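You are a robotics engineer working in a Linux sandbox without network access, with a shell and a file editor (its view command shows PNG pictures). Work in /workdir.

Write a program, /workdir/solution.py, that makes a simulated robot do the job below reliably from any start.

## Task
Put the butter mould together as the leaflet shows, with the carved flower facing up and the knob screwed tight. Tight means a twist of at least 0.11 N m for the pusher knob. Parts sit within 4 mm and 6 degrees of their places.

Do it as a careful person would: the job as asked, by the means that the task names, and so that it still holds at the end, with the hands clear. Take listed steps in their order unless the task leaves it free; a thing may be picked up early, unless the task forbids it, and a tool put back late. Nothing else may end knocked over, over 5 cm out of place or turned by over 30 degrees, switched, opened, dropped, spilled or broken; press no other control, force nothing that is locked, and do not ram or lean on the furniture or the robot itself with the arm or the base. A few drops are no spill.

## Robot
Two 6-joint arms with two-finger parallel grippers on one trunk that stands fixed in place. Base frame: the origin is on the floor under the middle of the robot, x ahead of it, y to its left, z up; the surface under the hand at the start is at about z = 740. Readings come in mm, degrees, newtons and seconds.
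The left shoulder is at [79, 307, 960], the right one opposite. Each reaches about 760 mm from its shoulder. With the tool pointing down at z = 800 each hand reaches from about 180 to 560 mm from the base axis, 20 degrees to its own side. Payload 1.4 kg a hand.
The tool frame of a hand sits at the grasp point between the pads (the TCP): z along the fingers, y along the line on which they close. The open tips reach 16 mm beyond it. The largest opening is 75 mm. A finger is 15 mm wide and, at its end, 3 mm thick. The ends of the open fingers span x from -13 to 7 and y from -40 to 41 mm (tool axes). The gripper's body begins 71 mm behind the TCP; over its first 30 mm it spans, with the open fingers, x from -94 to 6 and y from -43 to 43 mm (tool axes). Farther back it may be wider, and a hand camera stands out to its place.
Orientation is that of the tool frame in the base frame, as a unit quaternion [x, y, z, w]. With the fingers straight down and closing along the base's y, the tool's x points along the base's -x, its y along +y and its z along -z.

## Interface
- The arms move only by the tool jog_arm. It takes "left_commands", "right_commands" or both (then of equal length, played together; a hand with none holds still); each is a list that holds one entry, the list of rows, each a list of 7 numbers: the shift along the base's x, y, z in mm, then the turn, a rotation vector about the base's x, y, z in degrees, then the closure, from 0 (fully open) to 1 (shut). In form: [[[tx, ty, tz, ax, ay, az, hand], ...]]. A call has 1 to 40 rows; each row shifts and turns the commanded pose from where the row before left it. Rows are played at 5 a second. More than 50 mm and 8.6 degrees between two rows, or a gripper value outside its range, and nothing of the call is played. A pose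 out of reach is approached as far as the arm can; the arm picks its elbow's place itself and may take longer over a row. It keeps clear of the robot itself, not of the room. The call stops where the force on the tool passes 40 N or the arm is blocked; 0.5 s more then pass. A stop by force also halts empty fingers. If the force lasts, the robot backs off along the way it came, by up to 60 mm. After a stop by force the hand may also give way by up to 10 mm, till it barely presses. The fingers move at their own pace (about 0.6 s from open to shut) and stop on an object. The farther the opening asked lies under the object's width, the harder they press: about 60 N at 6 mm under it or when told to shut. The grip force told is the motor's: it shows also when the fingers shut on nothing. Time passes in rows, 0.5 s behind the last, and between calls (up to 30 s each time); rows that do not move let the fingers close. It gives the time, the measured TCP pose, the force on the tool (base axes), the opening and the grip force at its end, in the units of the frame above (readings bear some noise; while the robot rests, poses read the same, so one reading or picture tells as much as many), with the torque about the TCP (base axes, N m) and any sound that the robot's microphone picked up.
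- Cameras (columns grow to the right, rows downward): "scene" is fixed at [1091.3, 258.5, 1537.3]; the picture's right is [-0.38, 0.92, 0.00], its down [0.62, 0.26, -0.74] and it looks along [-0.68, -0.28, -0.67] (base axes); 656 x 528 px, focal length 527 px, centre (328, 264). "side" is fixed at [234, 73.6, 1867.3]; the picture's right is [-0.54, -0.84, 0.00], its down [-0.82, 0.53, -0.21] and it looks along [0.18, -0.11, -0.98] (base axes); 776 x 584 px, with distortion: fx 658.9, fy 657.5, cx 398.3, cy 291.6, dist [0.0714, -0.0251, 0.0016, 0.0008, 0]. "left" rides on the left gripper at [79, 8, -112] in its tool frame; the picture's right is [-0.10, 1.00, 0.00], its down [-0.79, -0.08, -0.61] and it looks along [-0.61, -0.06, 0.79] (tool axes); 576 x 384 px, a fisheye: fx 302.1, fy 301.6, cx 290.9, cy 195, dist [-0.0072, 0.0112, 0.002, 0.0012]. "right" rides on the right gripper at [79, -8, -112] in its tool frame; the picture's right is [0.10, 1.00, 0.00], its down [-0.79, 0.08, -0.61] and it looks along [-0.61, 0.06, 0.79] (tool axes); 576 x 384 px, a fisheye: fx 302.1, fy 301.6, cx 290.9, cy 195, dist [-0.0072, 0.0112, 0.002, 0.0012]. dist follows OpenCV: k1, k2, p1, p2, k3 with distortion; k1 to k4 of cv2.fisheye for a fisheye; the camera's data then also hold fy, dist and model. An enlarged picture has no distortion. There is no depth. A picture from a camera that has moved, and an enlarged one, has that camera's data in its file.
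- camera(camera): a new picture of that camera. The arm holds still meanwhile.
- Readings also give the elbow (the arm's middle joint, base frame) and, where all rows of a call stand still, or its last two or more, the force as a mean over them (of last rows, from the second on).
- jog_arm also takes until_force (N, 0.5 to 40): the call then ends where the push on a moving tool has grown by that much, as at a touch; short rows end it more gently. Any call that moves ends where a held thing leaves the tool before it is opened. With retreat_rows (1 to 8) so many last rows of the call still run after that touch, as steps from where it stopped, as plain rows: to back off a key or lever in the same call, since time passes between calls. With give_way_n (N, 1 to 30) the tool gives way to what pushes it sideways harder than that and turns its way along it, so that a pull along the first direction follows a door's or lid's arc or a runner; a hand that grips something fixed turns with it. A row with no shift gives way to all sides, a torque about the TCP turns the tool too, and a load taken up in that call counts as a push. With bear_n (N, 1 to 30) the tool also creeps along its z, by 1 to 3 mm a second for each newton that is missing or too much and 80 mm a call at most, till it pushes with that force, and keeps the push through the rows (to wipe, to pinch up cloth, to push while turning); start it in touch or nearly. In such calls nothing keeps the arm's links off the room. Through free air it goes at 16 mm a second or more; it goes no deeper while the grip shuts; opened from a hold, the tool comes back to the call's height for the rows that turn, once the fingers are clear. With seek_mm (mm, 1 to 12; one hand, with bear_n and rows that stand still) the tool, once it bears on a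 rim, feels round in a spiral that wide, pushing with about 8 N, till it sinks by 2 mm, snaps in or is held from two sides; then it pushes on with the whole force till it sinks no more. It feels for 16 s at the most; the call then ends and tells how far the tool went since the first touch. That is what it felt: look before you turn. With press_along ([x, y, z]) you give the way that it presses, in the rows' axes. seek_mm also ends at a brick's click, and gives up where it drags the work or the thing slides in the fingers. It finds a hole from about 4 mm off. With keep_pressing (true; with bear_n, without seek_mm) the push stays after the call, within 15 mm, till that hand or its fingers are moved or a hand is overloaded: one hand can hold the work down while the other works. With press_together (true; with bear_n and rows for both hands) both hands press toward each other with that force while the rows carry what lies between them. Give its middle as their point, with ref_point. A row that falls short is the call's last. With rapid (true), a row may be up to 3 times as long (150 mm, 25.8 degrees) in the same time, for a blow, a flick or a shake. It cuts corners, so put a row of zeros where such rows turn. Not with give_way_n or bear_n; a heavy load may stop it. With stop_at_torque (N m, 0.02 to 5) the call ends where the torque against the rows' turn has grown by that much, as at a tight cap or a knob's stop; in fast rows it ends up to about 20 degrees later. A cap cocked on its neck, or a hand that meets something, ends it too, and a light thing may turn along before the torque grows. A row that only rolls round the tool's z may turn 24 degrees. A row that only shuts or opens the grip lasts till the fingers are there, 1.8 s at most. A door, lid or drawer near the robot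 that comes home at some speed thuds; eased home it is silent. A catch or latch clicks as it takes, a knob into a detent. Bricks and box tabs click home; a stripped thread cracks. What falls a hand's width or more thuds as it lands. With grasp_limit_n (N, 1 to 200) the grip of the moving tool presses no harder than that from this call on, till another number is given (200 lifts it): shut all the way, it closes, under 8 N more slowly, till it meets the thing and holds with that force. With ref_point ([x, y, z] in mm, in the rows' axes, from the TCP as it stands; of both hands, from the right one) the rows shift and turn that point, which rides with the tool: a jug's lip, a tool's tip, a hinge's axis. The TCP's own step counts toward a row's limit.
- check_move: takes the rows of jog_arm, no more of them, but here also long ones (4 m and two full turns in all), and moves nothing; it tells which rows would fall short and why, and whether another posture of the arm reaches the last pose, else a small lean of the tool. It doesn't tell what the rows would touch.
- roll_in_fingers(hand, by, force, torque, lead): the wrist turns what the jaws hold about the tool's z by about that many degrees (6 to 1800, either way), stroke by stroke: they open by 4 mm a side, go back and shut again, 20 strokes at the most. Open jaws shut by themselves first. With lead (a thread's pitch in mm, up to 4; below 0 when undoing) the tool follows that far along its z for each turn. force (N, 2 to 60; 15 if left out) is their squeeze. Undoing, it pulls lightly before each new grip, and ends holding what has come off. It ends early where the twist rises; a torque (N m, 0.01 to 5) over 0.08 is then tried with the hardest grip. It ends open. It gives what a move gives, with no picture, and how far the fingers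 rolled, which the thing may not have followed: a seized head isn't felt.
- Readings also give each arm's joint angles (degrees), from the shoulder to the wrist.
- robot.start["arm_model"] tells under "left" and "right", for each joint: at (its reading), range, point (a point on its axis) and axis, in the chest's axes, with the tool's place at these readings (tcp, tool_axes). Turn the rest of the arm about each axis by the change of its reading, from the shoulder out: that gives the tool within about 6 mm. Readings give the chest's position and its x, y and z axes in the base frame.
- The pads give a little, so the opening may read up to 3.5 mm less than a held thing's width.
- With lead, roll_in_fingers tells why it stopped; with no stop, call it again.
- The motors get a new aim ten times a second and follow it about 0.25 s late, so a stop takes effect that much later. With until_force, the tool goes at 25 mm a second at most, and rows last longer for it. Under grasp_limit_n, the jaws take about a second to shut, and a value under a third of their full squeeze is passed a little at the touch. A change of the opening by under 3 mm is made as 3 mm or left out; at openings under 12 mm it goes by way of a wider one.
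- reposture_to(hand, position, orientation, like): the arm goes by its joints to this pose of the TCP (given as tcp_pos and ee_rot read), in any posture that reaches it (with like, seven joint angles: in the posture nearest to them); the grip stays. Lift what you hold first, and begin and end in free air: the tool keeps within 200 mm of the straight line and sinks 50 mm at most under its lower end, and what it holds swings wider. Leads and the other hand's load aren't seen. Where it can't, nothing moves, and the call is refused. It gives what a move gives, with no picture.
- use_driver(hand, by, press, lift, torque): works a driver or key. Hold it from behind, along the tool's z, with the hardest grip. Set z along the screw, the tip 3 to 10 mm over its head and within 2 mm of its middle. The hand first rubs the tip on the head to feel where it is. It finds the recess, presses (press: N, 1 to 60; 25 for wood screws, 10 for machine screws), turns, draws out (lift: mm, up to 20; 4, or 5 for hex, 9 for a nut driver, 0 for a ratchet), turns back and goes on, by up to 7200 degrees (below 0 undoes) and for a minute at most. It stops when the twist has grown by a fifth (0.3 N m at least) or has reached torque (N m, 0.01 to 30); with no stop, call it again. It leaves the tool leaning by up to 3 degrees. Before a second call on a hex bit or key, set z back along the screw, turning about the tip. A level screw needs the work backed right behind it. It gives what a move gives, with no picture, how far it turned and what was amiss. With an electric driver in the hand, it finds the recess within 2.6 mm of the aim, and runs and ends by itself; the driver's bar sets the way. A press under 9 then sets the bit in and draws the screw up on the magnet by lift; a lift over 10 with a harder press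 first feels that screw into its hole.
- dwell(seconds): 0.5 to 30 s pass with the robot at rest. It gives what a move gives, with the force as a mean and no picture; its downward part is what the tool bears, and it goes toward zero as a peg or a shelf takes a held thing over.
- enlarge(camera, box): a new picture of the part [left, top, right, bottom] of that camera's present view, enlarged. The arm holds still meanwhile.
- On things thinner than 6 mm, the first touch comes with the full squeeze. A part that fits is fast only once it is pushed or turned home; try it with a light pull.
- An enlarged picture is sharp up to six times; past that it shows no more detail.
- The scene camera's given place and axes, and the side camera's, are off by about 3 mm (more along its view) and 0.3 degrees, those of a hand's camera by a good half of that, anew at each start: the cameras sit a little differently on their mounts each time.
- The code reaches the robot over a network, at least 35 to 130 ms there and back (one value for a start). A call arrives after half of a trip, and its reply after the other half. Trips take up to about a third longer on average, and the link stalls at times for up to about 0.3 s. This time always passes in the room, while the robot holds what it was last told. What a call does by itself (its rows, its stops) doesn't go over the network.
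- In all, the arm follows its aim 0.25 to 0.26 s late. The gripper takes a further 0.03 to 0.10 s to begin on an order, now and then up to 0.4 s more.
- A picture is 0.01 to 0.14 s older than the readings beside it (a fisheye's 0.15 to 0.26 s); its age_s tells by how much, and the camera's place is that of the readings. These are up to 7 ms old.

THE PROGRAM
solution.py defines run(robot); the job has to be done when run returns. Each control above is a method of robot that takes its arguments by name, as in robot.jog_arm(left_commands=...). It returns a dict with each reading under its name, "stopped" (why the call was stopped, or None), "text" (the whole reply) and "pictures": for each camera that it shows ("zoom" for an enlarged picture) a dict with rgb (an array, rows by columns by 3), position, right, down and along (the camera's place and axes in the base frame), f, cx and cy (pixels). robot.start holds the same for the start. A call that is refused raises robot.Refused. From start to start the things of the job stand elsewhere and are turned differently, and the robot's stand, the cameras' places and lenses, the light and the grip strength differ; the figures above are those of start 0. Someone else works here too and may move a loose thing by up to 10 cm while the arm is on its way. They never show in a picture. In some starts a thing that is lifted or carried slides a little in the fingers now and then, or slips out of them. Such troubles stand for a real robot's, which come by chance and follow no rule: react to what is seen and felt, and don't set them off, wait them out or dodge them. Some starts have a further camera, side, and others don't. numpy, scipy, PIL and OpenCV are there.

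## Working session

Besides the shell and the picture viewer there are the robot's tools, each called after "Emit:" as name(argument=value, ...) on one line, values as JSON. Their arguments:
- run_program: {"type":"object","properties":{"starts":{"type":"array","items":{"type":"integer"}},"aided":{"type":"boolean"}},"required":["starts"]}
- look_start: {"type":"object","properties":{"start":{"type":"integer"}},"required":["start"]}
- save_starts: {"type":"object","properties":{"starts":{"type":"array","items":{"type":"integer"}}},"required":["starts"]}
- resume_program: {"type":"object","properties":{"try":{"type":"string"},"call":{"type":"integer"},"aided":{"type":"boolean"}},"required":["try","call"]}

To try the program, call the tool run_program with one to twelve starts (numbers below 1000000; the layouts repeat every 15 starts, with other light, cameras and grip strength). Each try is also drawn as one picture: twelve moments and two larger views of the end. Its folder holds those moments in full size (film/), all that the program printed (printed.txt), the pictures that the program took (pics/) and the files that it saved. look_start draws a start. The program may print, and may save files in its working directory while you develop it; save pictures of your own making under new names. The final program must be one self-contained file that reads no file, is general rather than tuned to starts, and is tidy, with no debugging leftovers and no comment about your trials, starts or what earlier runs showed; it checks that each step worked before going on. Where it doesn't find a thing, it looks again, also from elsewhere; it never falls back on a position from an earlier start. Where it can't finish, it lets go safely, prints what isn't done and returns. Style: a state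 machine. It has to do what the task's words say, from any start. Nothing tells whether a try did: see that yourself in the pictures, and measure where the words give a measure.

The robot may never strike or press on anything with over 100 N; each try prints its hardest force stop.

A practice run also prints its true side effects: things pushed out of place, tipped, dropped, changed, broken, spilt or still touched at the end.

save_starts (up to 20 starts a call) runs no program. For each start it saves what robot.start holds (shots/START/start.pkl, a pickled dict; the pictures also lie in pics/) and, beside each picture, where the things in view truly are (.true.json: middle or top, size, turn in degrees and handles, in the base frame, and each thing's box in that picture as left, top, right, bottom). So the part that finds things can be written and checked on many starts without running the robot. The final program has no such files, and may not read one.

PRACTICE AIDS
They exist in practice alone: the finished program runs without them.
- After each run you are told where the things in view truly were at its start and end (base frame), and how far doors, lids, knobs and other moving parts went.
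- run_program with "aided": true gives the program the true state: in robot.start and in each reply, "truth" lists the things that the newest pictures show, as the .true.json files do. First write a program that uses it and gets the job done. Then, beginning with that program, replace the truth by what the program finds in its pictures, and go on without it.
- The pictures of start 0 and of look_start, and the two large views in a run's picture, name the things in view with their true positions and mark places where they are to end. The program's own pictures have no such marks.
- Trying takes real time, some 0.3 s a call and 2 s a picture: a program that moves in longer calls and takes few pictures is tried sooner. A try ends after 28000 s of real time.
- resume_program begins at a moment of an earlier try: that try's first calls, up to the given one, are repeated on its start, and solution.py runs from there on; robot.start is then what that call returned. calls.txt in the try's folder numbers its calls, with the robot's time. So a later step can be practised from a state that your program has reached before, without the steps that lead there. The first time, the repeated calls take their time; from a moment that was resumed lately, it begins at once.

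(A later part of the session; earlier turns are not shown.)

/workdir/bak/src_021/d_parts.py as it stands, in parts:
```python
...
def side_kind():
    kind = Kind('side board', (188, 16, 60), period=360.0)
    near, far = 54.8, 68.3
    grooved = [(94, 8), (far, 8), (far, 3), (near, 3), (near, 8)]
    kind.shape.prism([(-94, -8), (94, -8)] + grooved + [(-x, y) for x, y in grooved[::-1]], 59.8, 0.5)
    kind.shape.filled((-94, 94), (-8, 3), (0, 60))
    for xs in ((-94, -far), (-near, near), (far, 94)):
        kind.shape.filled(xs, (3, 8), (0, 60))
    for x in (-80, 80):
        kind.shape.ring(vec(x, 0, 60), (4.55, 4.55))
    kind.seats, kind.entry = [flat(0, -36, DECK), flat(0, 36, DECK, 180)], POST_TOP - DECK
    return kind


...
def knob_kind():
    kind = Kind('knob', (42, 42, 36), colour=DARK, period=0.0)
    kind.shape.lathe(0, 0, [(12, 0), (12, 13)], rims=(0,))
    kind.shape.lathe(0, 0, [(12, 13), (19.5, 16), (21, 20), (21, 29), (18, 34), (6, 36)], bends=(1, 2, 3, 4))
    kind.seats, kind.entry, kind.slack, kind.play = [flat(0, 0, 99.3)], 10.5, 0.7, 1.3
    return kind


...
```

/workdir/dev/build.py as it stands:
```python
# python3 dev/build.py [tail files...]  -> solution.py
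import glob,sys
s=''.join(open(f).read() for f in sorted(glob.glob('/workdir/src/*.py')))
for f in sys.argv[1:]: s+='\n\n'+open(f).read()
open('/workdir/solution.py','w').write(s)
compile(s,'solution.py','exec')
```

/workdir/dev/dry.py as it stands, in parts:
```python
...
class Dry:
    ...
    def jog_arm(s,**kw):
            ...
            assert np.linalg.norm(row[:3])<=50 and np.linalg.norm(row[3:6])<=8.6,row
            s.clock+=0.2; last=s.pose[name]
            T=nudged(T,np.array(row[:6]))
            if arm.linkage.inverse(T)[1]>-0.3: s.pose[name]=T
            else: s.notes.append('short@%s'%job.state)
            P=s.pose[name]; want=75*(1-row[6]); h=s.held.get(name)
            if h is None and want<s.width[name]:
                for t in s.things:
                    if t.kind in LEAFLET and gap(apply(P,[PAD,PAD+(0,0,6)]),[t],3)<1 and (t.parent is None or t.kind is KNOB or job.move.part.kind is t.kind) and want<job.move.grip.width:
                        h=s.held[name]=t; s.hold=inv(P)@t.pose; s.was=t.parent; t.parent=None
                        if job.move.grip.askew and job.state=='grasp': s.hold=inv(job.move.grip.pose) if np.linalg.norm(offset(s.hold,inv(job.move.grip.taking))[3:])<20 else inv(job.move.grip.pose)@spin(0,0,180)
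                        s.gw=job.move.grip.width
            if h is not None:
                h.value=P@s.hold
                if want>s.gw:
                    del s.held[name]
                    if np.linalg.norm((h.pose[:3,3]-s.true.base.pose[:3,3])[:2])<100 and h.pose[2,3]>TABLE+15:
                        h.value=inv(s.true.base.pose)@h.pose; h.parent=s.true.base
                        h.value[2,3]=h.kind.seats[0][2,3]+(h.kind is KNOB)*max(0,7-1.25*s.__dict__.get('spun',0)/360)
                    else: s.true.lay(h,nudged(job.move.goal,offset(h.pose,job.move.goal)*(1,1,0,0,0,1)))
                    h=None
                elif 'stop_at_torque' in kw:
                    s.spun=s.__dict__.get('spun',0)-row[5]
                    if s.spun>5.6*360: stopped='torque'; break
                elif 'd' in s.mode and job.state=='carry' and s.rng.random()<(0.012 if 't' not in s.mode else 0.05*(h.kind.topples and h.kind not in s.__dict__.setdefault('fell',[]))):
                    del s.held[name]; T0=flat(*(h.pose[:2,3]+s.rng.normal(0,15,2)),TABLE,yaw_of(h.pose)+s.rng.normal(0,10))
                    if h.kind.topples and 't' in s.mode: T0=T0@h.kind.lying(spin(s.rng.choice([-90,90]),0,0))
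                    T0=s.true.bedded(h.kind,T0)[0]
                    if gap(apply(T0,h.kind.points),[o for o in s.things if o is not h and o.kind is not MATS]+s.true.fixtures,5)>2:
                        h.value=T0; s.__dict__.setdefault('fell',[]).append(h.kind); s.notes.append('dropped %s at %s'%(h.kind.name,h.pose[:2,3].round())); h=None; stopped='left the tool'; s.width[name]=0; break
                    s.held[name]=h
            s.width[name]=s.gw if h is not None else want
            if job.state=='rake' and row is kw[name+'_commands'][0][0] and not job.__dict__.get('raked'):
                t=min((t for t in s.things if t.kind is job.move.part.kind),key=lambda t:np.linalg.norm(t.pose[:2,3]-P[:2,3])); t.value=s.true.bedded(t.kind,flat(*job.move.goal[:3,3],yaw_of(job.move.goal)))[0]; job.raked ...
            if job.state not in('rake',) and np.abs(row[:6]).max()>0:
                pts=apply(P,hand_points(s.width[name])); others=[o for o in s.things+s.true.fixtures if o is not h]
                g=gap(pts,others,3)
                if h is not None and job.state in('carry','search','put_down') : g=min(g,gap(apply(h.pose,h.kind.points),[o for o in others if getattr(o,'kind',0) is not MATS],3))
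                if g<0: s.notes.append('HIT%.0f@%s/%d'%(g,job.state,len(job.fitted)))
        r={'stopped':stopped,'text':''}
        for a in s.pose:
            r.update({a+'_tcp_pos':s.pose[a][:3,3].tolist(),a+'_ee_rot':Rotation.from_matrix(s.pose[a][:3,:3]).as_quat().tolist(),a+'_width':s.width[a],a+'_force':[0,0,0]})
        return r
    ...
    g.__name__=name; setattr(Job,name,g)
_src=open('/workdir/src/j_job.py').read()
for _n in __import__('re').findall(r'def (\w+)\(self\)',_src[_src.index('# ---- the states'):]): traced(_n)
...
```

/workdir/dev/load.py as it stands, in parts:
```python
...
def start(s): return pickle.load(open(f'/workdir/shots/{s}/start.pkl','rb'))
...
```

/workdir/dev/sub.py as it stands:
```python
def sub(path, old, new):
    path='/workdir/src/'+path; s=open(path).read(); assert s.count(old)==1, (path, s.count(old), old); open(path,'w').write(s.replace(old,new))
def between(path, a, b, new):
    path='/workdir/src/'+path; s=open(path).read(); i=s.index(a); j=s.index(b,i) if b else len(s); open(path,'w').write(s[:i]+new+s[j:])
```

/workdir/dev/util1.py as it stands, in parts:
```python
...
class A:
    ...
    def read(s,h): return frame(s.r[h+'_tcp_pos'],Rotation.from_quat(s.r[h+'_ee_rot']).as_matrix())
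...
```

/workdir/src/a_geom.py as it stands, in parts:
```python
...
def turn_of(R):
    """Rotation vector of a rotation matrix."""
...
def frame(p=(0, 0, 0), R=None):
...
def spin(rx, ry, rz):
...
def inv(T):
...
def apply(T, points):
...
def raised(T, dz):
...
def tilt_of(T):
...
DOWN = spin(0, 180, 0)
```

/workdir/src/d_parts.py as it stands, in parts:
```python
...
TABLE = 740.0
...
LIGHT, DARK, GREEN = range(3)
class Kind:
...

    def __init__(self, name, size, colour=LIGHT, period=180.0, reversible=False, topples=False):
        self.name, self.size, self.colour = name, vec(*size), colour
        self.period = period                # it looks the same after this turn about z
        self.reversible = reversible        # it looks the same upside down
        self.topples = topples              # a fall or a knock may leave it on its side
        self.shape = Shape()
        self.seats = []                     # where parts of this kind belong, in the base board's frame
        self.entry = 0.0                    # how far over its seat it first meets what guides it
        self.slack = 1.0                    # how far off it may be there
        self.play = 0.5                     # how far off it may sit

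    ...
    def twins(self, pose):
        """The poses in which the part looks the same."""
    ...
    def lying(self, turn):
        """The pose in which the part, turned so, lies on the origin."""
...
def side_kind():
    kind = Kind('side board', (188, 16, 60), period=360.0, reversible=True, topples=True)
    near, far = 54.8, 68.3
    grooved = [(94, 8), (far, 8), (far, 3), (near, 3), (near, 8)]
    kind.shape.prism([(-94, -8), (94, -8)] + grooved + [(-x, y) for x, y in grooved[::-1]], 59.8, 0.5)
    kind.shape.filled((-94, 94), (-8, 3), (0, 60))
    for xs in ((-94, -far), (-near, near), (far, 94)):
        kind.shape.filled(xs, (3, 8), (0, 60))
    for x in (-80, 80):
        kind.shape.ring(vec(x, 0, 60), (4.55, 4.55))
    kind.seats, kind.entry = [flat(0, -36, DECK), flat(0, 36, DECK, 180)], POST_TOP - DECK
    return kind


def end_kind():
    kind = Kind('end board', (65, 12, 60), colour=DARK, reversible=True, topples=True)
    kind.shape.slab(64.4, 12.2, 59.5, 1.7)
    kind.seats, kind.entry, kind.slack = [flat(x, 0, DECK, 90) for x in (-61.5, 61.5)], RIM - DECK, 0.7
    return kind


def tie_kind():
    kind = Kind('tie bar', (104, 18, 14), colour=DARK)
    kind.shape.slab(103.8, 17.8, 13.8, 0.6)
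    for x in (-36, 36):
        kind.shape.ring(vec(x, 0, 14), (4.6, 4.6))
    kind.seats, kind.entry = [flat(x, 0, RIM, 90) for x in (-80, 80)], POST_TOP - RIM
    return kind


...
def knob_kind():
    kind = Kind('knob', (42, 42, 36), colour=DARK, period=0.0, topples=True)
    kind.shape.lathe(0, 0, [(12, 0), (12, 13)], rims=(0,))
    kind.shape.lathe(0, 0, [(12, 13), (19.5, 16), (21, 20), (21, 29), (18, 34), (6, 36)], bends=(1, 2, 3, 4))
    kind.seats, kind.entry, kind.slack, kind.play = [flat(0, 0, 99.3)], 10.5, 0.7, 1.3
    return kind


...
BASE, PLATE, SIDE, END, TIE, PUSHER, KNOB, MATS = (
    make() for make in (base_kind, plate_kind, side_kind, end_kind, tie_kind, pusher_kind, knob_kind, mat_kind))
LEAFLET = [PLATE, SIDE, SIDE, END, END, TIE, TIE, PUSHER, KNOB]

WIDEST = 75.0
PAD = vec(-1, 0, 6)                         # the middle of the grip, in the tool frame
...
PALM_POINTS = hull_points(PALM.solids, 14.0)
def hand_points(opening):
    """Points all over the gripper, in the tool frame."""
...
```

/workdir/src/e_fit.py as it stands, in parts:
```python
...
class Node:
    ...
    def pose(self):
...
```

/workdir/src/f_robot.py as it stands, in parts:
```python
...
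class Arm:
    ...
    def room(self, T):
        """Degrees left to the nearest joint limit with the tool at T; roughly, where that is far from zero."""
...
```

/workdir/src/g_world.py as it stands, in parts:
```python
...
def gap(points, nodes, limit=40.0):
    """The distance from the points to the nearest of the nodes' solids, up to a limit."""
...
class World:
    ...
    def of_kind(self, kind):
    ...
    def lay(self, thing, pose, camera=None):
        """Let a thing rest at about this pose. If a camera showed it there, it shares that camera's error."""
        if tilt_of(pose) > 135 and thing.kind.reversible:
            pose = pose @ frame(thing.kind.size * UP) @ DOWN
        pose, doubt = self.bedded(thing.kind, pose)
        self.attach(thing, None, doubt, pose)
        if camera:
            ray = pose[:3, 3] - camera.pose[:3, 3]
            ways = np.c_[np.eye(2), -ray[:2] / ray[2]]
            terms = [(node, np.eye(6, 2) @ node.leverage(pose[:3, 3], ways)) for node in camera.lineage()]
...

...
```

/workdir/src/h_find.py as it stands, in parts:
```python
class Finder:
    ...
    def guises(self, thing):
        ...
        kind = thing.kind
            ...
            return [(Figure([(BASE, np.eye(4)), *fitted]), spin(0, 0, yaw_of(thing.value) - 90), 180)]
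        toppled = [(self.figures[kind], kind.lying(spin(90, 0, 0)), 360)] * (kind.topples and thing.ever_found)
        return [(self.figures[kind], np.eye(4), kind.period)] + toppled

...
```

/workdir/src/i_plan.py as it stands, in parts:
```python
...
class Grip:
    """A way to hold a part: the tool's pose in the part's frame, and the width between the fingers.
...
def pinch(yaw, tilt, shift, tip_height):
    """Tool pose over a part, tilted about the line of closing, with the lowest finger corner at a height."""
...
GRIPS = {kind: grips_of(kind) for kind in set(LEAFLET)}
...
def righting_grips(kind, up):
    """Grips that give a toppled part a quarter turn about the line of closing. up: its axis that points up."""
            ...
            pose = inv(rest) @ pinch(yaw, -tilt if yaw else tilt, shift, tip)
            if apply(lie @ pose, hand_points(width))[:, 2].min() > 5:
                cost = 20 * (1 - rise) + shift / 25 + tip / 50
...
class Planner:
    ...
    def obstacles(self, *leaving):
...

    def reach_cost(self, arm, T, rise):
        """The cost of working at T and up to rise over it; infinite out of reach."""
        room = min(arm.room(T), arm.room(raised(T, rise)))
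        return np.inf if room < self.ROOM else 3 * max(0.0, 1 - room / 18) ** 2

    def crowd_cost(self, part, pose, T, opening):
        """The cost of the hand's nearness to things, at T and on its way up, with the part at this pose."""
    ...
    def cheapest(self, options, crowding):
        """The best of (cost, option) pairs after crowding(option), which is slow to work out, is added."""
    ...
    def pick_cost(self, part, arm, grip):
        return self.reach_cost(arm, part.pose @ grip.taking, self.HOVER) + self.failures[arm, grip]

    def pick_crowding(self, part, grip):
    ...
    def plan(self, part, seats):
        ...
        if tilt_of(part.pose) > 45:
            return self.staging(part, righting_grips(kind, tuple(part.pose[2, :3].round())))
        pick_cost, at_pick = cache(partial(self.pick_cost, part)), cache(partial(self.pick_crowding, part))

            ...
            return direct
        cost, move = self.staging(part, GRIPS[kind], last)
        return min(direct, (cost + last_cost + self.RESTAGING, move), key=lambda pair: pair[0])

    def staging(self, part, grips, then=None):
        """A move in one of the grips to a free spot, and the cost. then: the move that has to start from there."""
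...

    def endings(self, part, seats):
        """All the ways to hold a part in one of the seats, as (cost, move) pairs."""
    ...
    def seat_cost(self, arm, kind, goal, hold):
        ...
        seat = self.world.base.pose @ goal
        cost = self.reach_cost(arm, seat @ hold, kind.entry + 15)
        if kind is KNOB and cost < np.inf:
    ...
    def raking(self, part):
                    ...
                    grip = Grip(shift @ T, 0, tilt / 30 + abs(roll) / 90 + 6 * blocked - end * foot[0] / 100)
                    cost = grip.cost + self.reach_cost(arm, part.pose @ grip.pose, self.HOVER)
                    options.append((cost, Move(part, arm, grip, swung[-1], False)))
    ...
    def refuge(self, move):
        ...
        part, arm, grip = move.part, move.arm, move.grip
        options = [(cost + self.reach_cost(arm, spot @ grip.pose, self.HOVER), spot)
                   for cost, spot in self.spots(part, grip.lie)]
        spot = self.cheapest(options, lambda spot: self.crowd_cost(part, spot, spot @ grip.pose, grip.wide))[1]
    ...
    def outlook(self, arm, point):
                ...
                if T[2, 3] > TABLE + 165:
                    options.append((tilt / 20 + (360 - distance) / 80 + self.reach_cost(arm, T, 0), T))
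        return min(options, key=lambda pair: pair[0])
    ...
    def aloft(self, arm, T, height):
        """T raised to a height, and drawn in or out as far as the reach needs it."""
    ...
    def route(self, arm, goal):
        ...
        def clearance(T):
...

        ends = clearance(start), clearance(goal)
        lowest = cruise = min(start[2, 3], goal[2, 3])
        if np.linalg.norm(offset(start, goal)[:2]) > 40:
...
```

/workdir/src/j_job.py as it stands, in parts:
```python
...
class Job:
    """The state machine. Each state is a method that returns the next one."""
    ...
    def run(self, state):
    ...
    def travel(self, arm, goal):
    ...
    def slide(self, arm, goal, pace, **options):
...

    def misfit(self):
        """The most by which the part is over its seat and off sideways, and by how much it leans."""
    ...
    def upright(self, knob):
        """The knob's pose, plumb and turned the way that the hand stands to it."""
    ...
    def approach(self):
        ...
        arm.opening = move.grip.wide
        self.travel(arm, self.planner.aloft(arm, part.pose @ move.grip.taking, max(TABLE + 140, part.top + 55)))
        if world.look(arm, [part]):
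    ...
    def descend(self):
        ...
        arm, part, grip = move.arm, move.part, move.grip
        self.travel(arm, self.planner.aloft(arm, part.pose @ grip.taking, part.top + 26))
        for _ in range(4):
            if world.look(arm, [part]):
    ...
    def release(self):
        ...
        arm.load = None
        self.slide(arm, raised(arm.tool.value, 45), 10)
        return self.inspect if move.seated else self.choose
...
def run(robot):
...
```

```bash
cd /workdir; export OMP_NUM_THREADS=1 OPENBLAS_NUM_THREADS=1; cat > tmp/t1.py <<'E'
import sys; sys.argv=['x']; __name__='x'
exec(open('/workdir/dev/dry.py').read())
saved=sorted(int(f.split('/')[-2]) for f in glob.glob('/workdir/shots/*/start.pkl'))
for seed in (1,11):
    robot=Dry(saved[seed],np.random.default_rng(seed),'dt'); job=robot.job=Job(robot); job.run(job.survey)
    w,P=job.world,job.planner
    part=[t for t in w.of_kind(SIDE) if t.parent is None][0]; print(p6(part.pose) if 0 else part.pose.round(2))
    gs=righting_grips(SIDE,tuple(part.pose[2,:3].round())); print(len(gs))
    for g in gs:
        T=part.pose@g.pose; pts=apply(T,hand_points(g.wide))
        print(T[:3,3].round(),round(tilt_of(T@DOWN)),[round(a.room(T)) for a in w.arms],round(P.pick_crowding(part,g),1),round(pts[:,2].min()),[(getattr(getattr(n,'kind',None),'name','fx'),round(gap(pts,[n],5),1)) for n in P.obstacles() if gap(pts,[n],5)<5])
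E
python3 tmp/t1.py 2>&1 | sed 's/np.float64//g'; python3 dev/dry.py dt 3 1 -v | grep -A40 "dropped knob" | grep approach | cut -c1-200
```

```text
Not done: fit the side board, fit the end board, fit the end board, fit the tie bar, fit the tie bar, fit the pusher, fit the knob, screw the knob tight
[[ -0.94  -0.06   0.34 363.7 ]
 [  0.34  -0.15   0.93  20.81]
 [ -0.     0.99   0.16 747.91]
 [  0.     0.     0.     1.  ]]
60
[375.  46. 766.] 31 [6, -18] inf 741 []
[445.  21. 766.] 31 [-20, -50] inf 741 []
[410.  33. 766.] 31 [-7, -32] inf 741 []
[376.  46. 765.] 39 [-5, -26] inf 739 []
[445.  21. 765.] 39 [-32, -62] inf 739 []
[411.  33. 765.] 39 [-18, -44] inf 739 []
[376.  46. 765.] 46 [-15, -36] inf 726 [('mat', (-1.7)), ('side board', (2.4))]
[446.  20. 765.] 46 [-42, -72] inf 726 []
[411.  33. 765.] 46 [-28, -54] inf 726 []
[377.  46. 764.] 53 [-25, -45] inf 712 [('mat', (-4.3)), ('side board', (-1.3))]
[447.  20. 764.] 53 [-52, -80] inf 712 [('tie bar', (-2.5))]
[412.  33. 764.] 53 [-38, -63] inf 712 [('mat', (3.5)), ('tie bar', (0.8))]
[378.  46. 763.] 60 [-37, -54] inf 697 [('mat', (-4.5)), ('side board', (-1.8)), ('tie bar', (-3.2))]
[447.  20. 763.] 60 [-63, -89] inf 697 [('tie bar', (-2.0)), ('fx', (-2.1))]
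[412.  33. 763.] 60 [-50, -71] inf 697 [('mat', (0.9)), ('tie bar', (-6.4))]
[377.  45. 765.] 31 [-6, -40] inf 741 []
[446.  20. 765.] 31 [-14, -42] inf 741 []
[411.  33. 765.] 31 [-10, -41] inf 741 []
[377.  45. 765.] 39 [-12, -41] inf 741 []
[447.  20. 765.] 39 [-20, -43] inf 741 []
[412.  33. 765.] 39 [-16, -42] inf 741 []
[378.  45. 764.] 46 [-18, -42] inf 741 []
[447.  20. 764.] 46 [-26, -44] inf 741 []
[413.  33. 764.] 46 [-22, -43] inf 741 []
[378.  45. 763.] 53 [-25, -44] inf 741 []
[448.  20. 763.] 53 [-32, -54] inf 741 [('tie bar', (-6.7))]
[413.  33. 763.] 53 [-29, -45] inf 741 []
[379.  45. 762.] 60 [-33, -46] inf 722 []
[448.  20. 762.] 60 [-40, -65] inf 722 [('tie bar', (-6.4))]
[413.  33. 762.] 60 [-37, -48] inf 722 [('tie bar', (0.9))]
[371.  47. 766.] 31 [20, -38] inf 741 [('fx', (-5.2))]
[301.  73. 766.] 31 [31, -29] inf 741 [('fx', (-46.1))]
[336.  60. 766.] 31 [25, -34] inf 741 [('fx', (-24.4))]
[370.  48. 765.] 39 [22, -41] inf 739 [('fx', (-17.2))]
[301.  73. 765.] 39 [35, -30] inf 739 [('fx', (-60.4))]
[336.  60. 765.] 39 [28, -36] inf 739 [('fx', (-42.7))]
[370.  48. 765.] 46 [23, -43] inf 726 [('side board', (2.4)), ('fx', (-24.3))]
[300.  73. 765.] 46 [38, -33] inf 726 [('fx', (-67.2))]
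[335.  61. 765.] 46 [30, -39] inf 726 [('fx', (-59.1))]
[369.  48. 764.] 53 [25, -46] inf 712 [('side board', (-1.3)), ('fx', (-28.2))]
[300.  73. 764.] 53 [35, -36] inf 712 [('fx', (-67.5))]
[334.  61. 764.] 53 [33, -42] inf 712 [('fx', (-51.3))]
[369.  49. 763.] 60 [26, -51] inf 697 [('mat', (1.9)), ('side board', (-1.8)), ('fx', (-19.3))]
[299.  74. 763.] 60 [28, -41] inf 697 [('fx', (-62.8))]
[334.  61. 763.] 60 [28, -47] inf 697 [('fx', (-42.6))]
[369.  48. 765.] 31 [47, 58] inf 741 []
[300.  73. 765.] 31 [36, 41] inf 741 [('fx', (-18.9))]
[335.  61. 765.] 31 [42, 49] inf 741 []
[369.  48. 765.] 39 [45, 49] inf 741 []
[299.  73. 765.] 39 [33, 34] inf 741 [('fx', (-25.8))]
[334.  61. 765.] 39 [39, 41] inf 741 []
[368.  49. 764.] 46 [44, 42] inf 741 []
[299.  74. 764.] 46 [30, 27] inf 741 [('fx', (-29.3))]
[334.  61. 764.] 46 [37, 34] inf 741 [('fx', (-3.7))]
[368.  49. 763.] 53 [38, 36] inf 741 []
[299.  74. 763.] 53 [26, 22] inf 741 [('fx', (-35.8))]
[333.  61. 763.] 53 [35, 29] inf 741 [('fx', (-17.0))]
[368.  49. 762.] 60 [30, 31] inf 722 []
[298.  74. 762.] 60 [21, 17] inf 722 [('fx', (-51.8))]
[333.  62. 762.] 60 [28, 24] inf 722 [('fx', (-27.0))]
Not done: fit the side board, fit the end board, fit the end board, fit the tie bar, fit the tie bar, fit the pusher, fit the knob, screw the knob tight
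[[ -0.08   0.     1.   563.82]
 [ -1.    -0.    -0.08 161.02]
 [  0.    -1.     0.   757.  ]
 [  0.     0.     0.     1.  ]]
60
[594. 156. 770.] 30 [-30, -33] 0.0 752 [('mat', (3.0))]
[587.  83. 770.] 30 [-11, -51] 0.0 752 [('mat', (3.0))]
[590. 119. 770.] 30 [-20, -41] 0.0 752 [('mat', (3.0))]
[593. 156. 770.] 38 [-22, -39] 0.0 752 [('mat', (3.0))]
[587.  82. 770.] 38 [-9, -58] 0.0 752 [('mat', (3.0))]
[590. 119. 770.] 38 [-13, -48] 0.0 752 [('mat', (3.0))]
[593. 155. 769.] 45 [-17, -45] inf 740 [('mat', (-1.7)), ('side board', (2.4))]
[587.  81. 769.] 45 [-10, -65] inf 740 [('mat', (3.0))]
[590. 118. 769.] 45 [-14, -55] inf 740 [('mat', (3.0))]
[593. 154. 768.] 52 [-20, -52] inf 726 [('mat', (-4.4)), ('side board', (-1.3))]
[587.  81. 768.] 52 [-13, -73] inf 726 [('mat', (3.0))]
[590. 118. 768.] 52 [-17, -62] inf 726 [('mat', (0.4))]
[593. 154. 767.] 60 [-25, -60] inf 711 [('mat', (-4.5)), ('side board', (-1.8))]
[587.  80. 767.] 60 [-18, -81] inf 711 [('mat', (-0.2)), ('tie bar', (-6.5))]
[590. 117. 767.] 60 [-22, -70] inf 711 [('mat', (-4.5)), ('tie bar', (1.7))]
[593. 155. 769.] 30 [-54, -20] 0.0 752 [('mat', (3.0))]
[587.  81. 769.] 30 [-32, -34] 0.0 752 [('mat', (3.0))]
[590. 118. 769.] 30 [-42, -26] 0.0 752 [('mat', (3.0))]
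[593. 154. 769.] 38 [-43, -25] 0.0 752 [('mat', (3.0))]
[587.  80. 769.] 38 [-21, -41] 0.0 752 [('mat', (3.0))]
[590. 117. 769.] 38 [-31, -33] 0.0 752 [('mat', (3.0))]
[593. 154. 768.] 45 [-33, -31] 0.0 752 [('mat', (3.0))]
[587.  80. 768.] 45 [-13, -48] 0.0 752 [('mat', (3.0))]
[590. 117. 768.] 45 [-22, -39] 0.0 752 [('mat', (3.0))]
[593. 153. 767.] 52 [-24, -38] 0.0 752 [('mat', (3.0))]
[587.  79. 767.] 52 [-4, -56] 0.0 752 [('mat', (3.0))]
[590. 116. 767.] 52 [-14, -47] 0.0 752 [('mat', (3.0))]
[593. 153. 766.] 60 [-15, -46] inf 730 [('mat', (3.0))]
[587.  79. 766.] 60 [4, -66] inf 730 [('mat', (3.0))]
[590. 116. 766.] 60 [-5, -56] inf 730 [('mat', (3.0))]
[594. 161. 770.] 30 [-145, -5] 0.0 752 [('mat', (3.0))]
[600. 234. 770.] 30 [-176, -12] 0.0 752 [('mat', (3.0))]
[597. 197. 770.] 30 [-160, -8] 0.0 752 [('mat', (3.0))]
[594. 161. 770.] 38 [-156, -7] 0.0 752 [('mat', (3.0))]
[600. 235. 770.] 38 [-187, -16] 0.0 752 [('mat', (3.0))]
[597. 198. 770.] 38 [-171, -11] 0.0 752 [('mat', (3.0))]
[594. 162. 769.] 45 [-165, -9] inf 740 [('mat', (-4.4)), ('side board', (2.4))]
[600. 236. 769.] 45 [-196, -20] inf 740 [('mat', (-4.4))]
[597. 199. 769.] 45 [-180, -14] inf 740 [('mat', (-4.4))]
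[594. 163. 768.] 52 [-174, -13] inf 726 [('mat', (-4.5)), ('side board', (-1.3))]
[600. 236. 768.] 52 [-204, -25] inf 726 [('mat', (-4.5))]
[597. 199. 768.] 52 [-189, -19] inf 726 [('mat', (-4.5))]
[594. 163. 767.] 60 [-182, -17] inf 711 [('mat', (-4.5)), ('side board', (-1.8))]
[600. 237. 767.] 60 [-213, -32] inf 711 [('mat', (-4.5))]
[597. 200. 767.] 60 [-197, -24] inf 711 [('mat', (-4.5))]
[594. 162. 769.] 30 [-117, -4] 0.0 752 [('mat', (3.0))]
[600. 236. 769.] 30 [-146, -6] 0.0 752 [('mat', (3.0))]
[597. 199. 769.] 30 [-131, -5] 0.0 752 [('mat', (3.0))]
[594. 163. 769.] 38 [-130, -4] 0.0 752 [('mat', (3.0))]
[600. 237. 769.] 38 [-159, -8] 0.0 752 [('mat', (3.0))]
[597. 200. 769.] 38 [-144, -5] 0.0 752 [('mat', (3.0))]
[594. 163. 768.] 45 [-140, -4] 0.0 752 [('mat', (3.0))]
[600. 237. 768.] 45 [-170, -11] 0.0 752 [('mat', (3.0))]
[597. 200. 768.] 45 [-155, -7] 0.0 752 [('mat', (3.0))]
[594. 164. 767.] 52 [-151, -5] 0.0 752 [('mat', (2.6))]
[600. 238. 767.] 52 [-181, -15] 0.0 752 [('mat', (3.0))]
[597. 201. 767.] 52 [-166, -9] 0.0 752 [('mat', (2.6))]
[594. 164. 766.] 60 [-162, -8] inf 730 [('mat', (-3.5))]
[600. 238. 766.] 60 [-192, -21] inf 730 [('mat', (3.0))]
[597. 201. 766.] 60 [-177, -14] inf 730 [('mat', (-3.5))]
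```

```bash
cd /workdir; cat > tmp/e.py <<'E'
exec(open('/workdir/dev/sub.py').read())
between('i_plan.py','@cache\ndef righting_grips','class Move:','''@cache
def righting_grips(kind, up):
    """Grips for a toppled part with this axis pointing up.

    Best are those that stand it upright by a quarter turn about the line of closing, next those that stand it
    on its end. The rest only bring it to where there is room for that.
    """
    grips = []
    for closing, turn in product(np.vstack([np.eye(3), -np.eye(3)]), (90, 0)):
        if closing @ up or kind.size @ np.abs(closing) > WIDEST - 8:
            continue
        rest = kind.lying(frame(R=[np.cross(closing, up), closing, up]))
        length, width, height = np.abs(rest[:3, :3]) @ kind.size
        lie = kind.lying(spin(0, -turn, 0) @ rest)
        rise = abs(lie[2, 2]) if kind.reversible else lie[2, 2]
        tilts = (30, 38, 45, 52, 60) if turn else (0, 15, 30, 42)
        shifts = {share * max(0, length / 2 - 20) for share in (0, 0.3, 0.6)}
        tips = (max(3, 0.5 * height - 12), max(6, 0.7 * height - 12))
        for yaw, tilt, shift, tip in product((0, 180), tilts, shifts, tips):
            pose = inv(rest) @ pinch(yaw, -tilt if yaw else tilt, shift, tip)
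            if rise > -0.5 and apply(lie @ pose, hand_points(width))[:, 2].min() > 2.5:
                cost = 20 * (1 - rise + (not turn)) + shift / 25 + (tip > tips[0])
                grips.append(Grip(pose, width, cost, letting=18, lie=tuple(turn_of(lie[:3, :3]))))
    return grips


''')
E
python3 tmp/e.py; export OMP_NUM_THREADS=1 OPENBLAS_NUM_THREADS=1;  python3 dev/dry.py dt 3 1 -v | grep -E "approach|HIT" | tail -22 | cut -c1-200
```

```text
== approach 6 ('tie bar', 'right', 'yaw -12 tilt -0 sh  25 z 27', False, array([ 668., -101.,  740.])) ['put_down2']
== approach 6 ('tie bar', 'right', 'yaw  -0 tilt-42 sh   0 z 20', True, array([ 655., -118.,  740.])) ['search6']
== approach 7 ('pusher', 'right', 'yaw -90 tilt -0 sh   0 z 48', True, array([ 440., -504.,  749.])) ['search6']
== approach 8 ('knob', 'right', 'yaw 180 tilt-35 sh   0 z 28', True, array([ 623., -521.,  749.])) ['search6']
== approach 8 ('knob', 'right', 'yaw-128 tilt -0 sh  -1 z 18', False, array([ 576., -337.,  770.])) ['search8']
== release 8  ['HIT-1@put_down/8']
== choose 8  ['HIT-1@put_down/8']
== approach 8 ('knob', 'right', 'yaw-128 tilt  0 sh  -9 z 18', False, array([290.,  97., 761.])) ['HIT-1@put_down/8']
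== descend 8  ['HIT-1@put_down/8']
== grasp 8  ['HIT-1@put_down/8']
== lift 8  ['HIT-1@put_down/8']
== carry 8  ['HIT-1@put_down/8']
== put_down 8  ['HIT-1@put_down/8']
== approach 8 ('knob', 'left', 'yaw -52 tilt  0 sh   0 z 18', False, array([220., -40., 761.])) ['put_down8']
== approach 8 ('knob', 'left', 'yaw -52 tilt  0 sh   0 z 18', False, array([290., -17., 761.])) ['put_down8']
== approach 8 ('knob', 'left', 'yaw 142 tilt  0 sh   0 z 18', False, array([263.,  10., 761.])) ['put_down8']
== approach 8 ('knob', 'left', 'yaw -52 tilt  0 sh   0 z 18', False, array([297., -10., 761.])) ['put_down8']
== approach 8 ('knob', 'left', 'yaw 142 tilt  0 sh   0 z 18', False, array([263.,  10., 761.])) ['put_down8']
== approach 8 ('knob', 'left', 'yaw -52 tilt  0 sh   0 z 18', False, array([297., -10., 761.])) ['put_down8']
== approach 8 ('knob', 'left', 'yaw 142 tilt  0 sh   0 z 18', False, array([263.,  10., 761.])) ['put_down8']
== approach 8 ('knob', 'left', 'yaw -52 tilt  0 sh   0 z 18', False, array([297., -10., 761.])) ['put_down8']
     61s dropped side board at [424. 140.] MISHAP:carry>travel/1 search1 put_down1 put_down2 HIT-0@descend/2 put_down2*2 rake6 search6 dropped knob at [ 576. -337.] MISHAP:carry>travel/8 search8 put_d
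```

```bash
cd /workdir; cat > tmp/e.py <<'E'
exec(open('/workdir/dev/sub.py').read())
sub('d_parts.py',', reversible=False, topples=False):','):')
sub('d_parts.py','''        self.reversible = reversible        # it looks the same upside down
        self.topples = topples              # a fall or a knock may leave it on its side
''','')
sub('d_parts.py',"period=360.0, reversible=True, topples=True)","period=360.0)")
sub('d_parts.py',"colour=DARK, reversible=True, topples=True)","colour=DARK)")
sub('d_parts.py',"period=0.0, topples=True)","period=0.0)")
sub('d_parts.py',"TIE, TIE, PUSHER, KNOB]\n","TIE, TIE, PUSHER, KNOB]\nBOARDS = (SIDE, END)                        # these topple easily, and look the same upside down\n")
sub('g_world.py','if tilt_of(pose) > 135 and thing.kind.reversible:','if thing.kind in BOARDS and tilt_of(pose) > 135:')
sub('h_find.py','(kind.topples and thing.ever_found)','(kind in BOARDS and thing.ever_found)')
sub('i_plan.py','"""Grips for a toppled part with','"""Grips for a toppled board with')
sub('i_plan.py','''        rise = abs(lie[2, 2]) if kind.reversible else lie[2, 2]
''','')
sub('i_plan.py','if rise > -0.5 and apply(','if apply(')
sub('i_plan.py','20 * (1 - rise + (not turn))','20 * (1 - abs(lie[2, 2]) + (not turn))')
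s=open('/workdir/dev/dry.py').read()
s=s.replace("h.kind.topples","(h.kind in BOARDS)").replace("else 0.05*","else 0.12*")
open('/workdir/dev/dry.py','w').write(s)
E
python3 tmp/e.py && python3 dev/build.py; export OMP_NUM_THREADS=1 OPENBLAS_NUM_THREADS=1; (timeout 560 python3 dev/dry.py dt 0 15 > tmp/dry_a.txt 2>&1 &); timeout 560 python3 dev/dry.py dt 15 15 > tmp/dry_b.txt 2>&1; cat tmp/dry_a.txt tmp/dry_b.txt | sed 's/MISHAP:carry>travel.. search.//g' | cut -c1-400
```

```text
seed 0 start 0 layout 0 Done.
     37s put_down1 dropped side board at [548. 171.]  put_down2 HIT-0@descend/2 put_down2 dropped end board at [ 438. -261.]  put_down4 HIT-0@put_down/4*3
seed 1 start 1 layout 1 Done.
     32s dropped side board at [435. -24.]  put_down1 put_down2 HIT-5@approach/2 HIT-4@approach/2 put_down2 rake6 search6
seed 2 start 2 layout 2 Done.
     48s dropped side board at [511.  97.]  put_down2 HIT-5@approach/2 HIT-4@approach/2 put_down2 dropped end board at [ 442. -245.]  put_down4*2
seed 3 start 3 layout 3 Done.
     42s dropped side board at [424. 140.]  put_down1 put_down2 HIT-0@descend/2 put_down2*2 rake6 search6
seed 4 start 4 layout 4 Done.
     34s dropped end board at [ 402. -288.]  put_down4*2 HIT-2@put_down/4*2 HIT-3@put_down/4
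seed 5 start 5 layout 5 Done.
     63s dropped side board at [460. 180.]  put_down1 put_down2 HIT-0@descend/2 put_down2*2 dropped end board at [ 511. -236.]  put_down4*2
seed 6 start 6 layout 6 Done.
     31s dropped side board at [612. 278.]  put_down1 put_down2*3 put_down6 put_down8
seed 7 start 7 layout 7 Done.
     26s dropped side board at [485.  31.]  put_down2 HIT-0@descend/2 put_down2
seed 8 start 8 layout 8 Done.
     39s dropped side board at [349.  29.]  put_down2 HIT-0@descend/2 put_down2 dropped end board at [ 396. -340.]  put_down4*2
seed 9 start 9 layout 9 Done.
     26s dropped side board at [564.  45.]  put_down2 HIT-0@descend/2 put_down2
seed 10 start 10 layout 10 Not done: fit the end board, fit the tie bar, fit the tie bar, fit the pusher, fit the knob, screw the knob tight
     40s dropped side board at [544. 125.]  put_down2 HIT-5@approach/2 HIT-4@approach/2 put_down2 dropped end board at [ 445. -319.]  MISHAP:/4*10
seed 11 start 11 layout 11 Done.
     34s dropped side board at [373. -69.]  put_down1 put_down2*5
seed 12 start 12 layout 12 Done.
     25s dropped side board at [450.  15.]  put_down2 HIT-0@descend/2 put_down2 put_down6
seed 13 start 13 layout 13 Done.
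     49s dropped side board at [448.  64.]  put_down1 put_down2 HIT-0@descend/2 put_down2 dropped end board at [ 417. -294.]  put_down4*2
seed 15 start 15 layout 0 Done.
     42s dropped side board at [516. 261.]  put_down1 put_down2 HIT-0@descend/2 put_down2*2 dropped end board at [ 474. -188.]  put_down4*2 HIT-4@put_down/4*4
seed 16 start 16 layout 1 Done.
     33s dropped side board at [425.  23.]  put_down1 put_down2*2 rake6 search6
seed 17 start 17 layout 2 Done.
     55s dropped side board at [526. 240.]  put_down1 put_down2 HIT-5@approach/2 HIT-4@approach/2 put_down2 dropped end board at [ 445. -253.]  put_down4*2
seed 18 start 18 layout 3 Done.
     41s dropped side board at [314. -32.]  put_down1 put_down2 HIT-0@descend/2 put_down2 rake6 search6
seed 19 start 19 layout 4 Done.
     42s dropped side board at [488. 161.]  put_down2 HIT-0@descend/2 put_down2 dropped end board at [ 439. -303.]  put_down4 put_down6
seed 20 start 20 layout 5 Done.
     49s dropped side board at [460. 175.]  put_down1 put_down2 HIT-0@descend/2 put_down2
seed 21 start 21 layout 6 Done.
     29s dropped side board at [495. 102.]  put_down1 put_down2*3 put_down8
seed 22 start 22 layout 7 Done.
     26s dropped side board at [523.   8.]  put_down2 HIT-0@descend/2 put_down2
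seed 23 start 23 layout 8 Done.
     34s dropped side board at [417. 136.]  put_down1 put_down2 HIT-0@descend/2 put_down2*2
seed 24 start 24 layout 9 Done.
     26s dropped side board at [473. 228.]  put_down2 HIT-0@descend/2 put_down2
seed 25 start 25 layout 10 Done.
     32s dropped side board at [493.  82.]  put_down2 HIT-5@approach/2*2 put_down2 dropped end board at [ 467. -258.]  put_down4 put_down8
seed 26 start 26 layout 11 Done.
     25s dropped side board at [419.  93.]  put_down2*2
seed 27 start 27 layout 12 Done.
     28s dropped side board at [458.  68.]  put_down2 HIT-0@descend/2 put_down2*2 put_down6
seed 28 start 28 layout 13 Done.
     46s dropped side board at [341.  64.]  put_down1 put_down2*2 dropped end board at [ 301. -276.]  put_down4*2
seed 29 start 29 layout 14 Done.
     34s put_down0 dropped side board at [664. 168.]  put_down2 HIT-0@descend/2 put_down2 rake6 search6 put_down6
```

```bash
cd /workdir; cat > tmp/e.py <<'E'
exec(open('/workdir/dev/sub.py').read())
sub('j_job.py','''    def misfit(self):''','''    def drawn_off(self, T, rise):
        """Where the open fingers are clear of the part: so high over T, or behind it if the part stands on end."""
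        return T @ frame((0, 0, -80)) if abs(self.move.part.pose[2, 0]) > 0.7 else raised(T, rise)

    def misfit(self):''')
sub('j_job.py','''        self.travel(arm, self.planner.aloft(arm, part.pose @ grip.taking, part.top + 26))
''','''        taking = part.pose @ grip.taking
        self.travel(arm, self.drawn_off(taking, part.top + 26 - taking[2, 3]))
''')
sub('j_job.py','self.slide(arm, raised(arm.tool.value, 45), 10)','self.slide(arm, self.drawn_off(arm.tool.value, 45), 10)')
s=open('/workdir/dev/dry.py').read()
s=s.replace("s.notes.append('HIT%.0f@%s/%d'%(g,job.state,len(job.fitted)))","s.notes.append('HIT%.0f@%s/%d:%s'%(g,job.state,len(job.fitted),[getattr(getattr(o,'kind',0),'name','fx') for o in others if gap(pts,[o],3)<0]))")
s=s.replace("gap(apply(P,[PAD,PAD+(0,0,6)]),[t],3)<1","gap(apply(P,[PAD,PAD+(0,0,6),(7,0,15),(-8,0,15)]),[t],3)<1")
open('/workdir/dev/dry.py','w').write(s)
E
python3 tmp/e.py && python3 dev/build.py; export OMP_NUM_THREADS=1 OPENBLAS_NUM_THREADS=1; (for s in 0 1 2 4; do python3 dev/dry.py dt $s 1; done > tmp/dry_a.txt 2>&1 &); for s in 10 15 11 5; do python3 dev/dry.py dt $s 1; done > tmp/dry_b.txt 2>&1; cat tmp/dry_a.txt tmp/dry_b.txt | sed 's/MISHAP:carry>travel.. search.//g' | cut -c1-400
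```

```text
seed 0 start 0 layout 0 Done.
     44s put_down1 dropped side board at [548. 171.]  put_down2 MISHAP:descend>travel/2 MISHAP:approach>travel/2*2 short@descend*6 HIT-4@descend/2:['side board'] HIT-5@descend/2:['side board'] HIT-3@descend/2:['side board'] HIT-2@descend/2:['side board'] put_down2
seed 1 start 1 layout 1 Done.
     34s dropped side board at [435. -24.]  put_down1 put_down2 MISHAP:approach>travel/2 put_down2*2 rake6 search6
seed 2 start 2 layout 2 Done.
     36s dropped side board at [511.  97.]  put_down2 MISHAP:approach>travel/2 put_down2*2
seed 4 start 4 layout 4 Done.
     31s dropped end board at [ 402. -288.]  put_down4*2 HIT-2@put_down/4:['mat']*2 HIT-3@put_down/4:['mat']
seed 10 start 10 layout 10 Done.
     41s dropped side board at [544. 125.]  put_down2 MISHAP:approach>travel/2*2 put_down2 dropped end board at [ 489. -268.]  put_down4 put_down8
seed 15 start 15 layout 0 Done.
     42s dropped side board at [516. 261.]  put_down1 put_down2 MISHAP:descend>travel/2 MISHAP:approach>travel/2*2 short@descend*6 HIT-2@descend/2:['side board'] HIT-5@descend/2:['side board']*2 HIT-3@descend/2:['side board'] put_down2*2
seed 11 start 11 layout 11 Done.
     33s dropped side board at [373. -69.]  put_down1 put_down2*5
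seed 5 start 5 layout 5 Done.
     64s dropped side board at [460. 180.]  put_down1 put_down2 MISHAP:descend>travel/2*2 short@descend*6 HIT-2@descend/2:['side board'] HIT-5@descend/2:['side board']*2 HIT-3@descend/2:['side board'] put_down2*2 dropped end board at [ 511. -236.]  put_down4 short@descend*5 HIT-6@descend/4:['end board'] HIT-1@descend/4:['end board'] put_down4
```

```bash
cd /workdir; cat > tmp/e.py <<'E'
exec(open('/workdir/dev/sub.py').read())
import re
between('j_job.py','    def drawn_off(self','    def misfit(self','')
sub('j_job.py','self.drawn_off(taking, part.top + 26 - taking[2, 3])','drawn_off(taking, part.pose, part.top + 26 - taking[2, 3])')
sub('j_job.py','self.drawn_off(arm.tool.value, 45)','drawn_off(arm.tool.value, part.pose, self.planner.HOVER)')
sub('j_job.py','aloft(arm, part.pose @ move.grip.taking, max(TABLE + 140, part.top + 55)))','aloft(arm, drawn_off(part.pose @ move.grip.taking, part.pose, 0), TABLE + 140))')
sub('i_plan.py','class Move:','''def drawn_off(T, pose, rise):
    """Where open fingers at T get clear of a part at this pose: so much higher, or farther back if it is on end."""
    return T @ frame((0, 0, -80)) if abs(pose[2, 0]) > 0.7 else raised(T, rise)


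class Move:''')
sub('i_plan.py','''    def reach_cost(self, arm, T, rise):
        """The cost of working at T and up to rise over it; infinite out of reach."""
        room = min(arm.room(T), arm.room(raised(T, rise)))
''','''    def reach_cost(self, arm, pose, hold, rise=HOVER):
        """The cost of working at a thing with the tool at hold in its frame; infinite out of reach."""
        room = min(arm.room(pose @ hold), arm.room(drawn_off(pose @ hold, pose, rise)))
''')
sub('i_plan.py','self.reach_cost(arm, part.pose @ grip.taking, self.HOVER)','self.reach_cost(arm, part.pose, grip.taking)')
sub('i_plan.py','self.reach_cost(arm, seat @ hold, kind.entry + 15)','self.reach_cost(arm, seat, hold, kind.entry + 15)')
sub('i_plan.py','self.reach_cost(arm, part.pose @ grip.pose, self.HOVER)','self.reach_cost(arm, part.pose, grip.pose)')
sub('i_plan.py','self.reach_cost(arm, T, 0)','self.reach_cost(arm, np.eye(4), T, 0)')
sub('i_plan.py','''        options = [(cost + self.reach_cost(arm, spot @ grip.pose, self.HOVER), spot)
                   for cost, spot in self.spots(part, grip.lie)]''','''        options = [(cost + self.reach_cost(arm, spot, grip.pose), spot) for cost, spot in self.spots(part, grip.lie)]''')
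sub('i_plan.py','''            return self.staging(part, righting_grips(kind, tuple(part.pose[2, :3].round())))
''','''            return self.righting(part)
''')
sub('i_plan.py','''        cost, move = self.staging(part, GRIPS[kind], last)
''','''        sequels = [(last.arm, turn @ last.grip.pose, last.grip.wide) for turn in kind.twins(np.eye(4))]
        cost, move = self.staging(part, GRIPS[kind], lambda lie: sequels)
''')
between('i_plan.py','    def staging(self','    def endings(self','''    def righting(self, board):
        """The next move that brings a toppled board nearer to standing upright, and the cost."""
        def sequels(lie):
            grips = sorted(righting_grips(board.kind, upward(spin(*lie))), key=lambda grip: grip.cost)[:16]
            return [(arm, grip.pose, grip.wide) for arm in self.world.arms for grip in grips]

        return self.staging(board, righting_grips(board.kind, upward(board.pose)), cache(sequels))

    def staging(self, part, grips, sequels):
        """A move in one of the grips to a free spot, and the cost.

        sequels(lie): the ways (arm, hold, opening) of which one has to take the part on, if it is put down so.
        """
        at_pick = cache(partial(self.pick_crowding, part))

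        def again(spot, lie, crowded):
            ways = [(self.reach_cost(arm, spot, hold), (spot @ hold, opening)) for arm, hold, opening in sequels(lie)]
            return self.cheapest(ways, lambda way: crowded and self.crowd_cost(part, spot, *way))[0] if ways else 0.0

        @cache
        def spots(lie):
            return [(cost + again(spot, lie, False), spot) for cost, spot in self.spots(part, lie)]

        def crowding(move):
            at_spot = self.crowd_cost(part, move.goal, move.goal @ move.grip.pose, move.grip.wide)
            return at_pick(move.grip) + at_spot + again(move.goal, move.grip.lie, True)

        picks = {(arm, grip): self.pick_cost(part, arm, grip) for arm in self.world.arms for grip in grips}
        holds = sorted((hold for hold in picks if picks[hold] < np.inf), key=lambda hold: picks[hold] + hold[1].cost)
        options = []
        for arm, grip in islice((hold for hold in holds if at_pick(hold[1]) < np.inf), 16):
            for cost, spot in spots(grip.lie):
                cost += 0.5 * grip.cost + picks[arm, grip] + self.reach_cost(arm, spot, grip.pose)
                options.append((cost, Move(part, arm, grip, spot, False)))
        return self.cheapest(options, crowding)

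''')
between('i_plan.py','@cache\ndef righting_grips','def drawn_off(','''def upward(pose):
    """The axis of a thing that points up."""
    return tuple(pose[2, :3].round())


@cache
def righting_grips(kind, up):
    """Grips for a board that lies with this axis up; none if it is upright.

    Best are those that stand it upright by a quarter turn about the line of closing, next those that stand it
    on end. The rest only bring it to where there is room for that.
    """
    grips = []
    for closing, turn in product(np.vstack([np.eye(3), -np.eye(3)]), (90, 0)):
        if up[2] or closing @ up or kind.size @ np.abs(closing) > WIDEST - 8:
            continue
        rest = kind.lying(frame(R=[np.cross(closing, up), closing, up]))
        lie = kind.lying(spin(0, -turn, 0) @ rest)
        length, width, height = np.abs(rest[:3, :3]) @ kind.size
        tilts = (28, 35, 42, 48, 55, 62) if turn else (0, 15, 30, 42)
        tips = (max(3, 0.5 * height - 12), max(6, 0.7 * height - 12))
        for yaw, tilt, shift, tip in product((0, 180), tilts, (0, 8, 16) + (32,) * int(length > 100), tips):
            hold = inv(rest) @ pinch(yaw, -tilt if yaw else tilt, shift, tip)
            if min(apply(pose @ hold, PALM_POINTS)[:, 2].min() for pose in (rest, raised(lie, -5))) > 10:
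                cost = 20 * (1 - abs(lie[2, 2]) + (not turn)) + shift / 25 + (tip > tips[0])
                grips.append(Grip(hold, width, cost, letting=18, lie=tuple(turn_of(lie[:3, :3]))))
    return grips


''')
sub('i_plan.py','''        ends = clearance(start), clearance(goal)
''','''        if arm.room(goal) < 0:
            return None
        ends = clearance(start), clearance(goal)
''')
E
python3 tmp/e.py && python3 dev/build.py; export OMP_NUM_THREADS=1 OPENBLAS_NUM_THREADS=1; (for s in 0 1 2 4 28 13; do python3 dev/dry.py dt $s 1; done > tmp/dry_a.txt 2>&1 &); for s in 10 15 11 5 17 8; do python3 dev/dry.py dt $s 1; done > tmp/dry_b.txt 2>&1; cat tmp/dry_a.txt tmp/dry_b.txt | sed 's/MISHAP:carry>travel.. search.//g' | cut -c1-400
```

```text
seed 0 start 0 layout 0 Done.
     47s put_down1 dropped side board at [548. 171.]  put_down2*2 dropped end board at [ 434. -277.]  put_down4 HIT-3@put_down/4:['side board']*3 HIT-2@put_down/4:['side board']
seed 1 start 1 layout 1 Done.
     56s dropped side board at [435. -24.]  put_down1 put_down2*2 rake6 search6
seed 2 start 2 layout 2 Done.
     71s dropped side board at [511.  97.]  put_down2*2 dropped end board at [ 440. -219.]  put_down4*2
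seed 4 start 4 layout 4 Done.
     45s dropped end board at [ 402. -288.]  put_down4*2
seed 28 start 28 layout 13 Done.
     76s dropped side board at [341.  64.]  put_down1 put_down2*3
seed 10 start 10 layout 10 Done.
     45s dropped side board at [544. 125.]  put_down2*2 dropped end board at [ 481. -316.]  put_down4 put_down8
seed 15 start 15 layout 0 Done.
     57s dropped side board at [516. 261.]  put_down1 put_down2*2 dropped end board at [ 484. -164.]  put_down4*2 HIT-4@put_down/4:['mat']*4
seed 11 start 11 layout 11 Not done: fit the side board, fit the end board, fit the end board, fit the tie bar, fit the tie bar, fit the pusher, fit the knob, screw the knob tight
     9s dropped side board at [373. -69.]  put_down1
seed 5 start 5 layout 5 Done.
     57s dropped side board at [460. 180.]  put_down1 put_down2*2
seed 17 start 17 layout 2 Done.
     69s dropped side board at [526. 240.]  put_down1 put_down2*2 dropped end board at [ 528. -212.]  put_down4*2
seed 8 start 8 layout 8 Done.
     72s dropped side board at [349.  29.]  put_down2*2 dropped end board at [ 457. -293.]  put_down4*2
```

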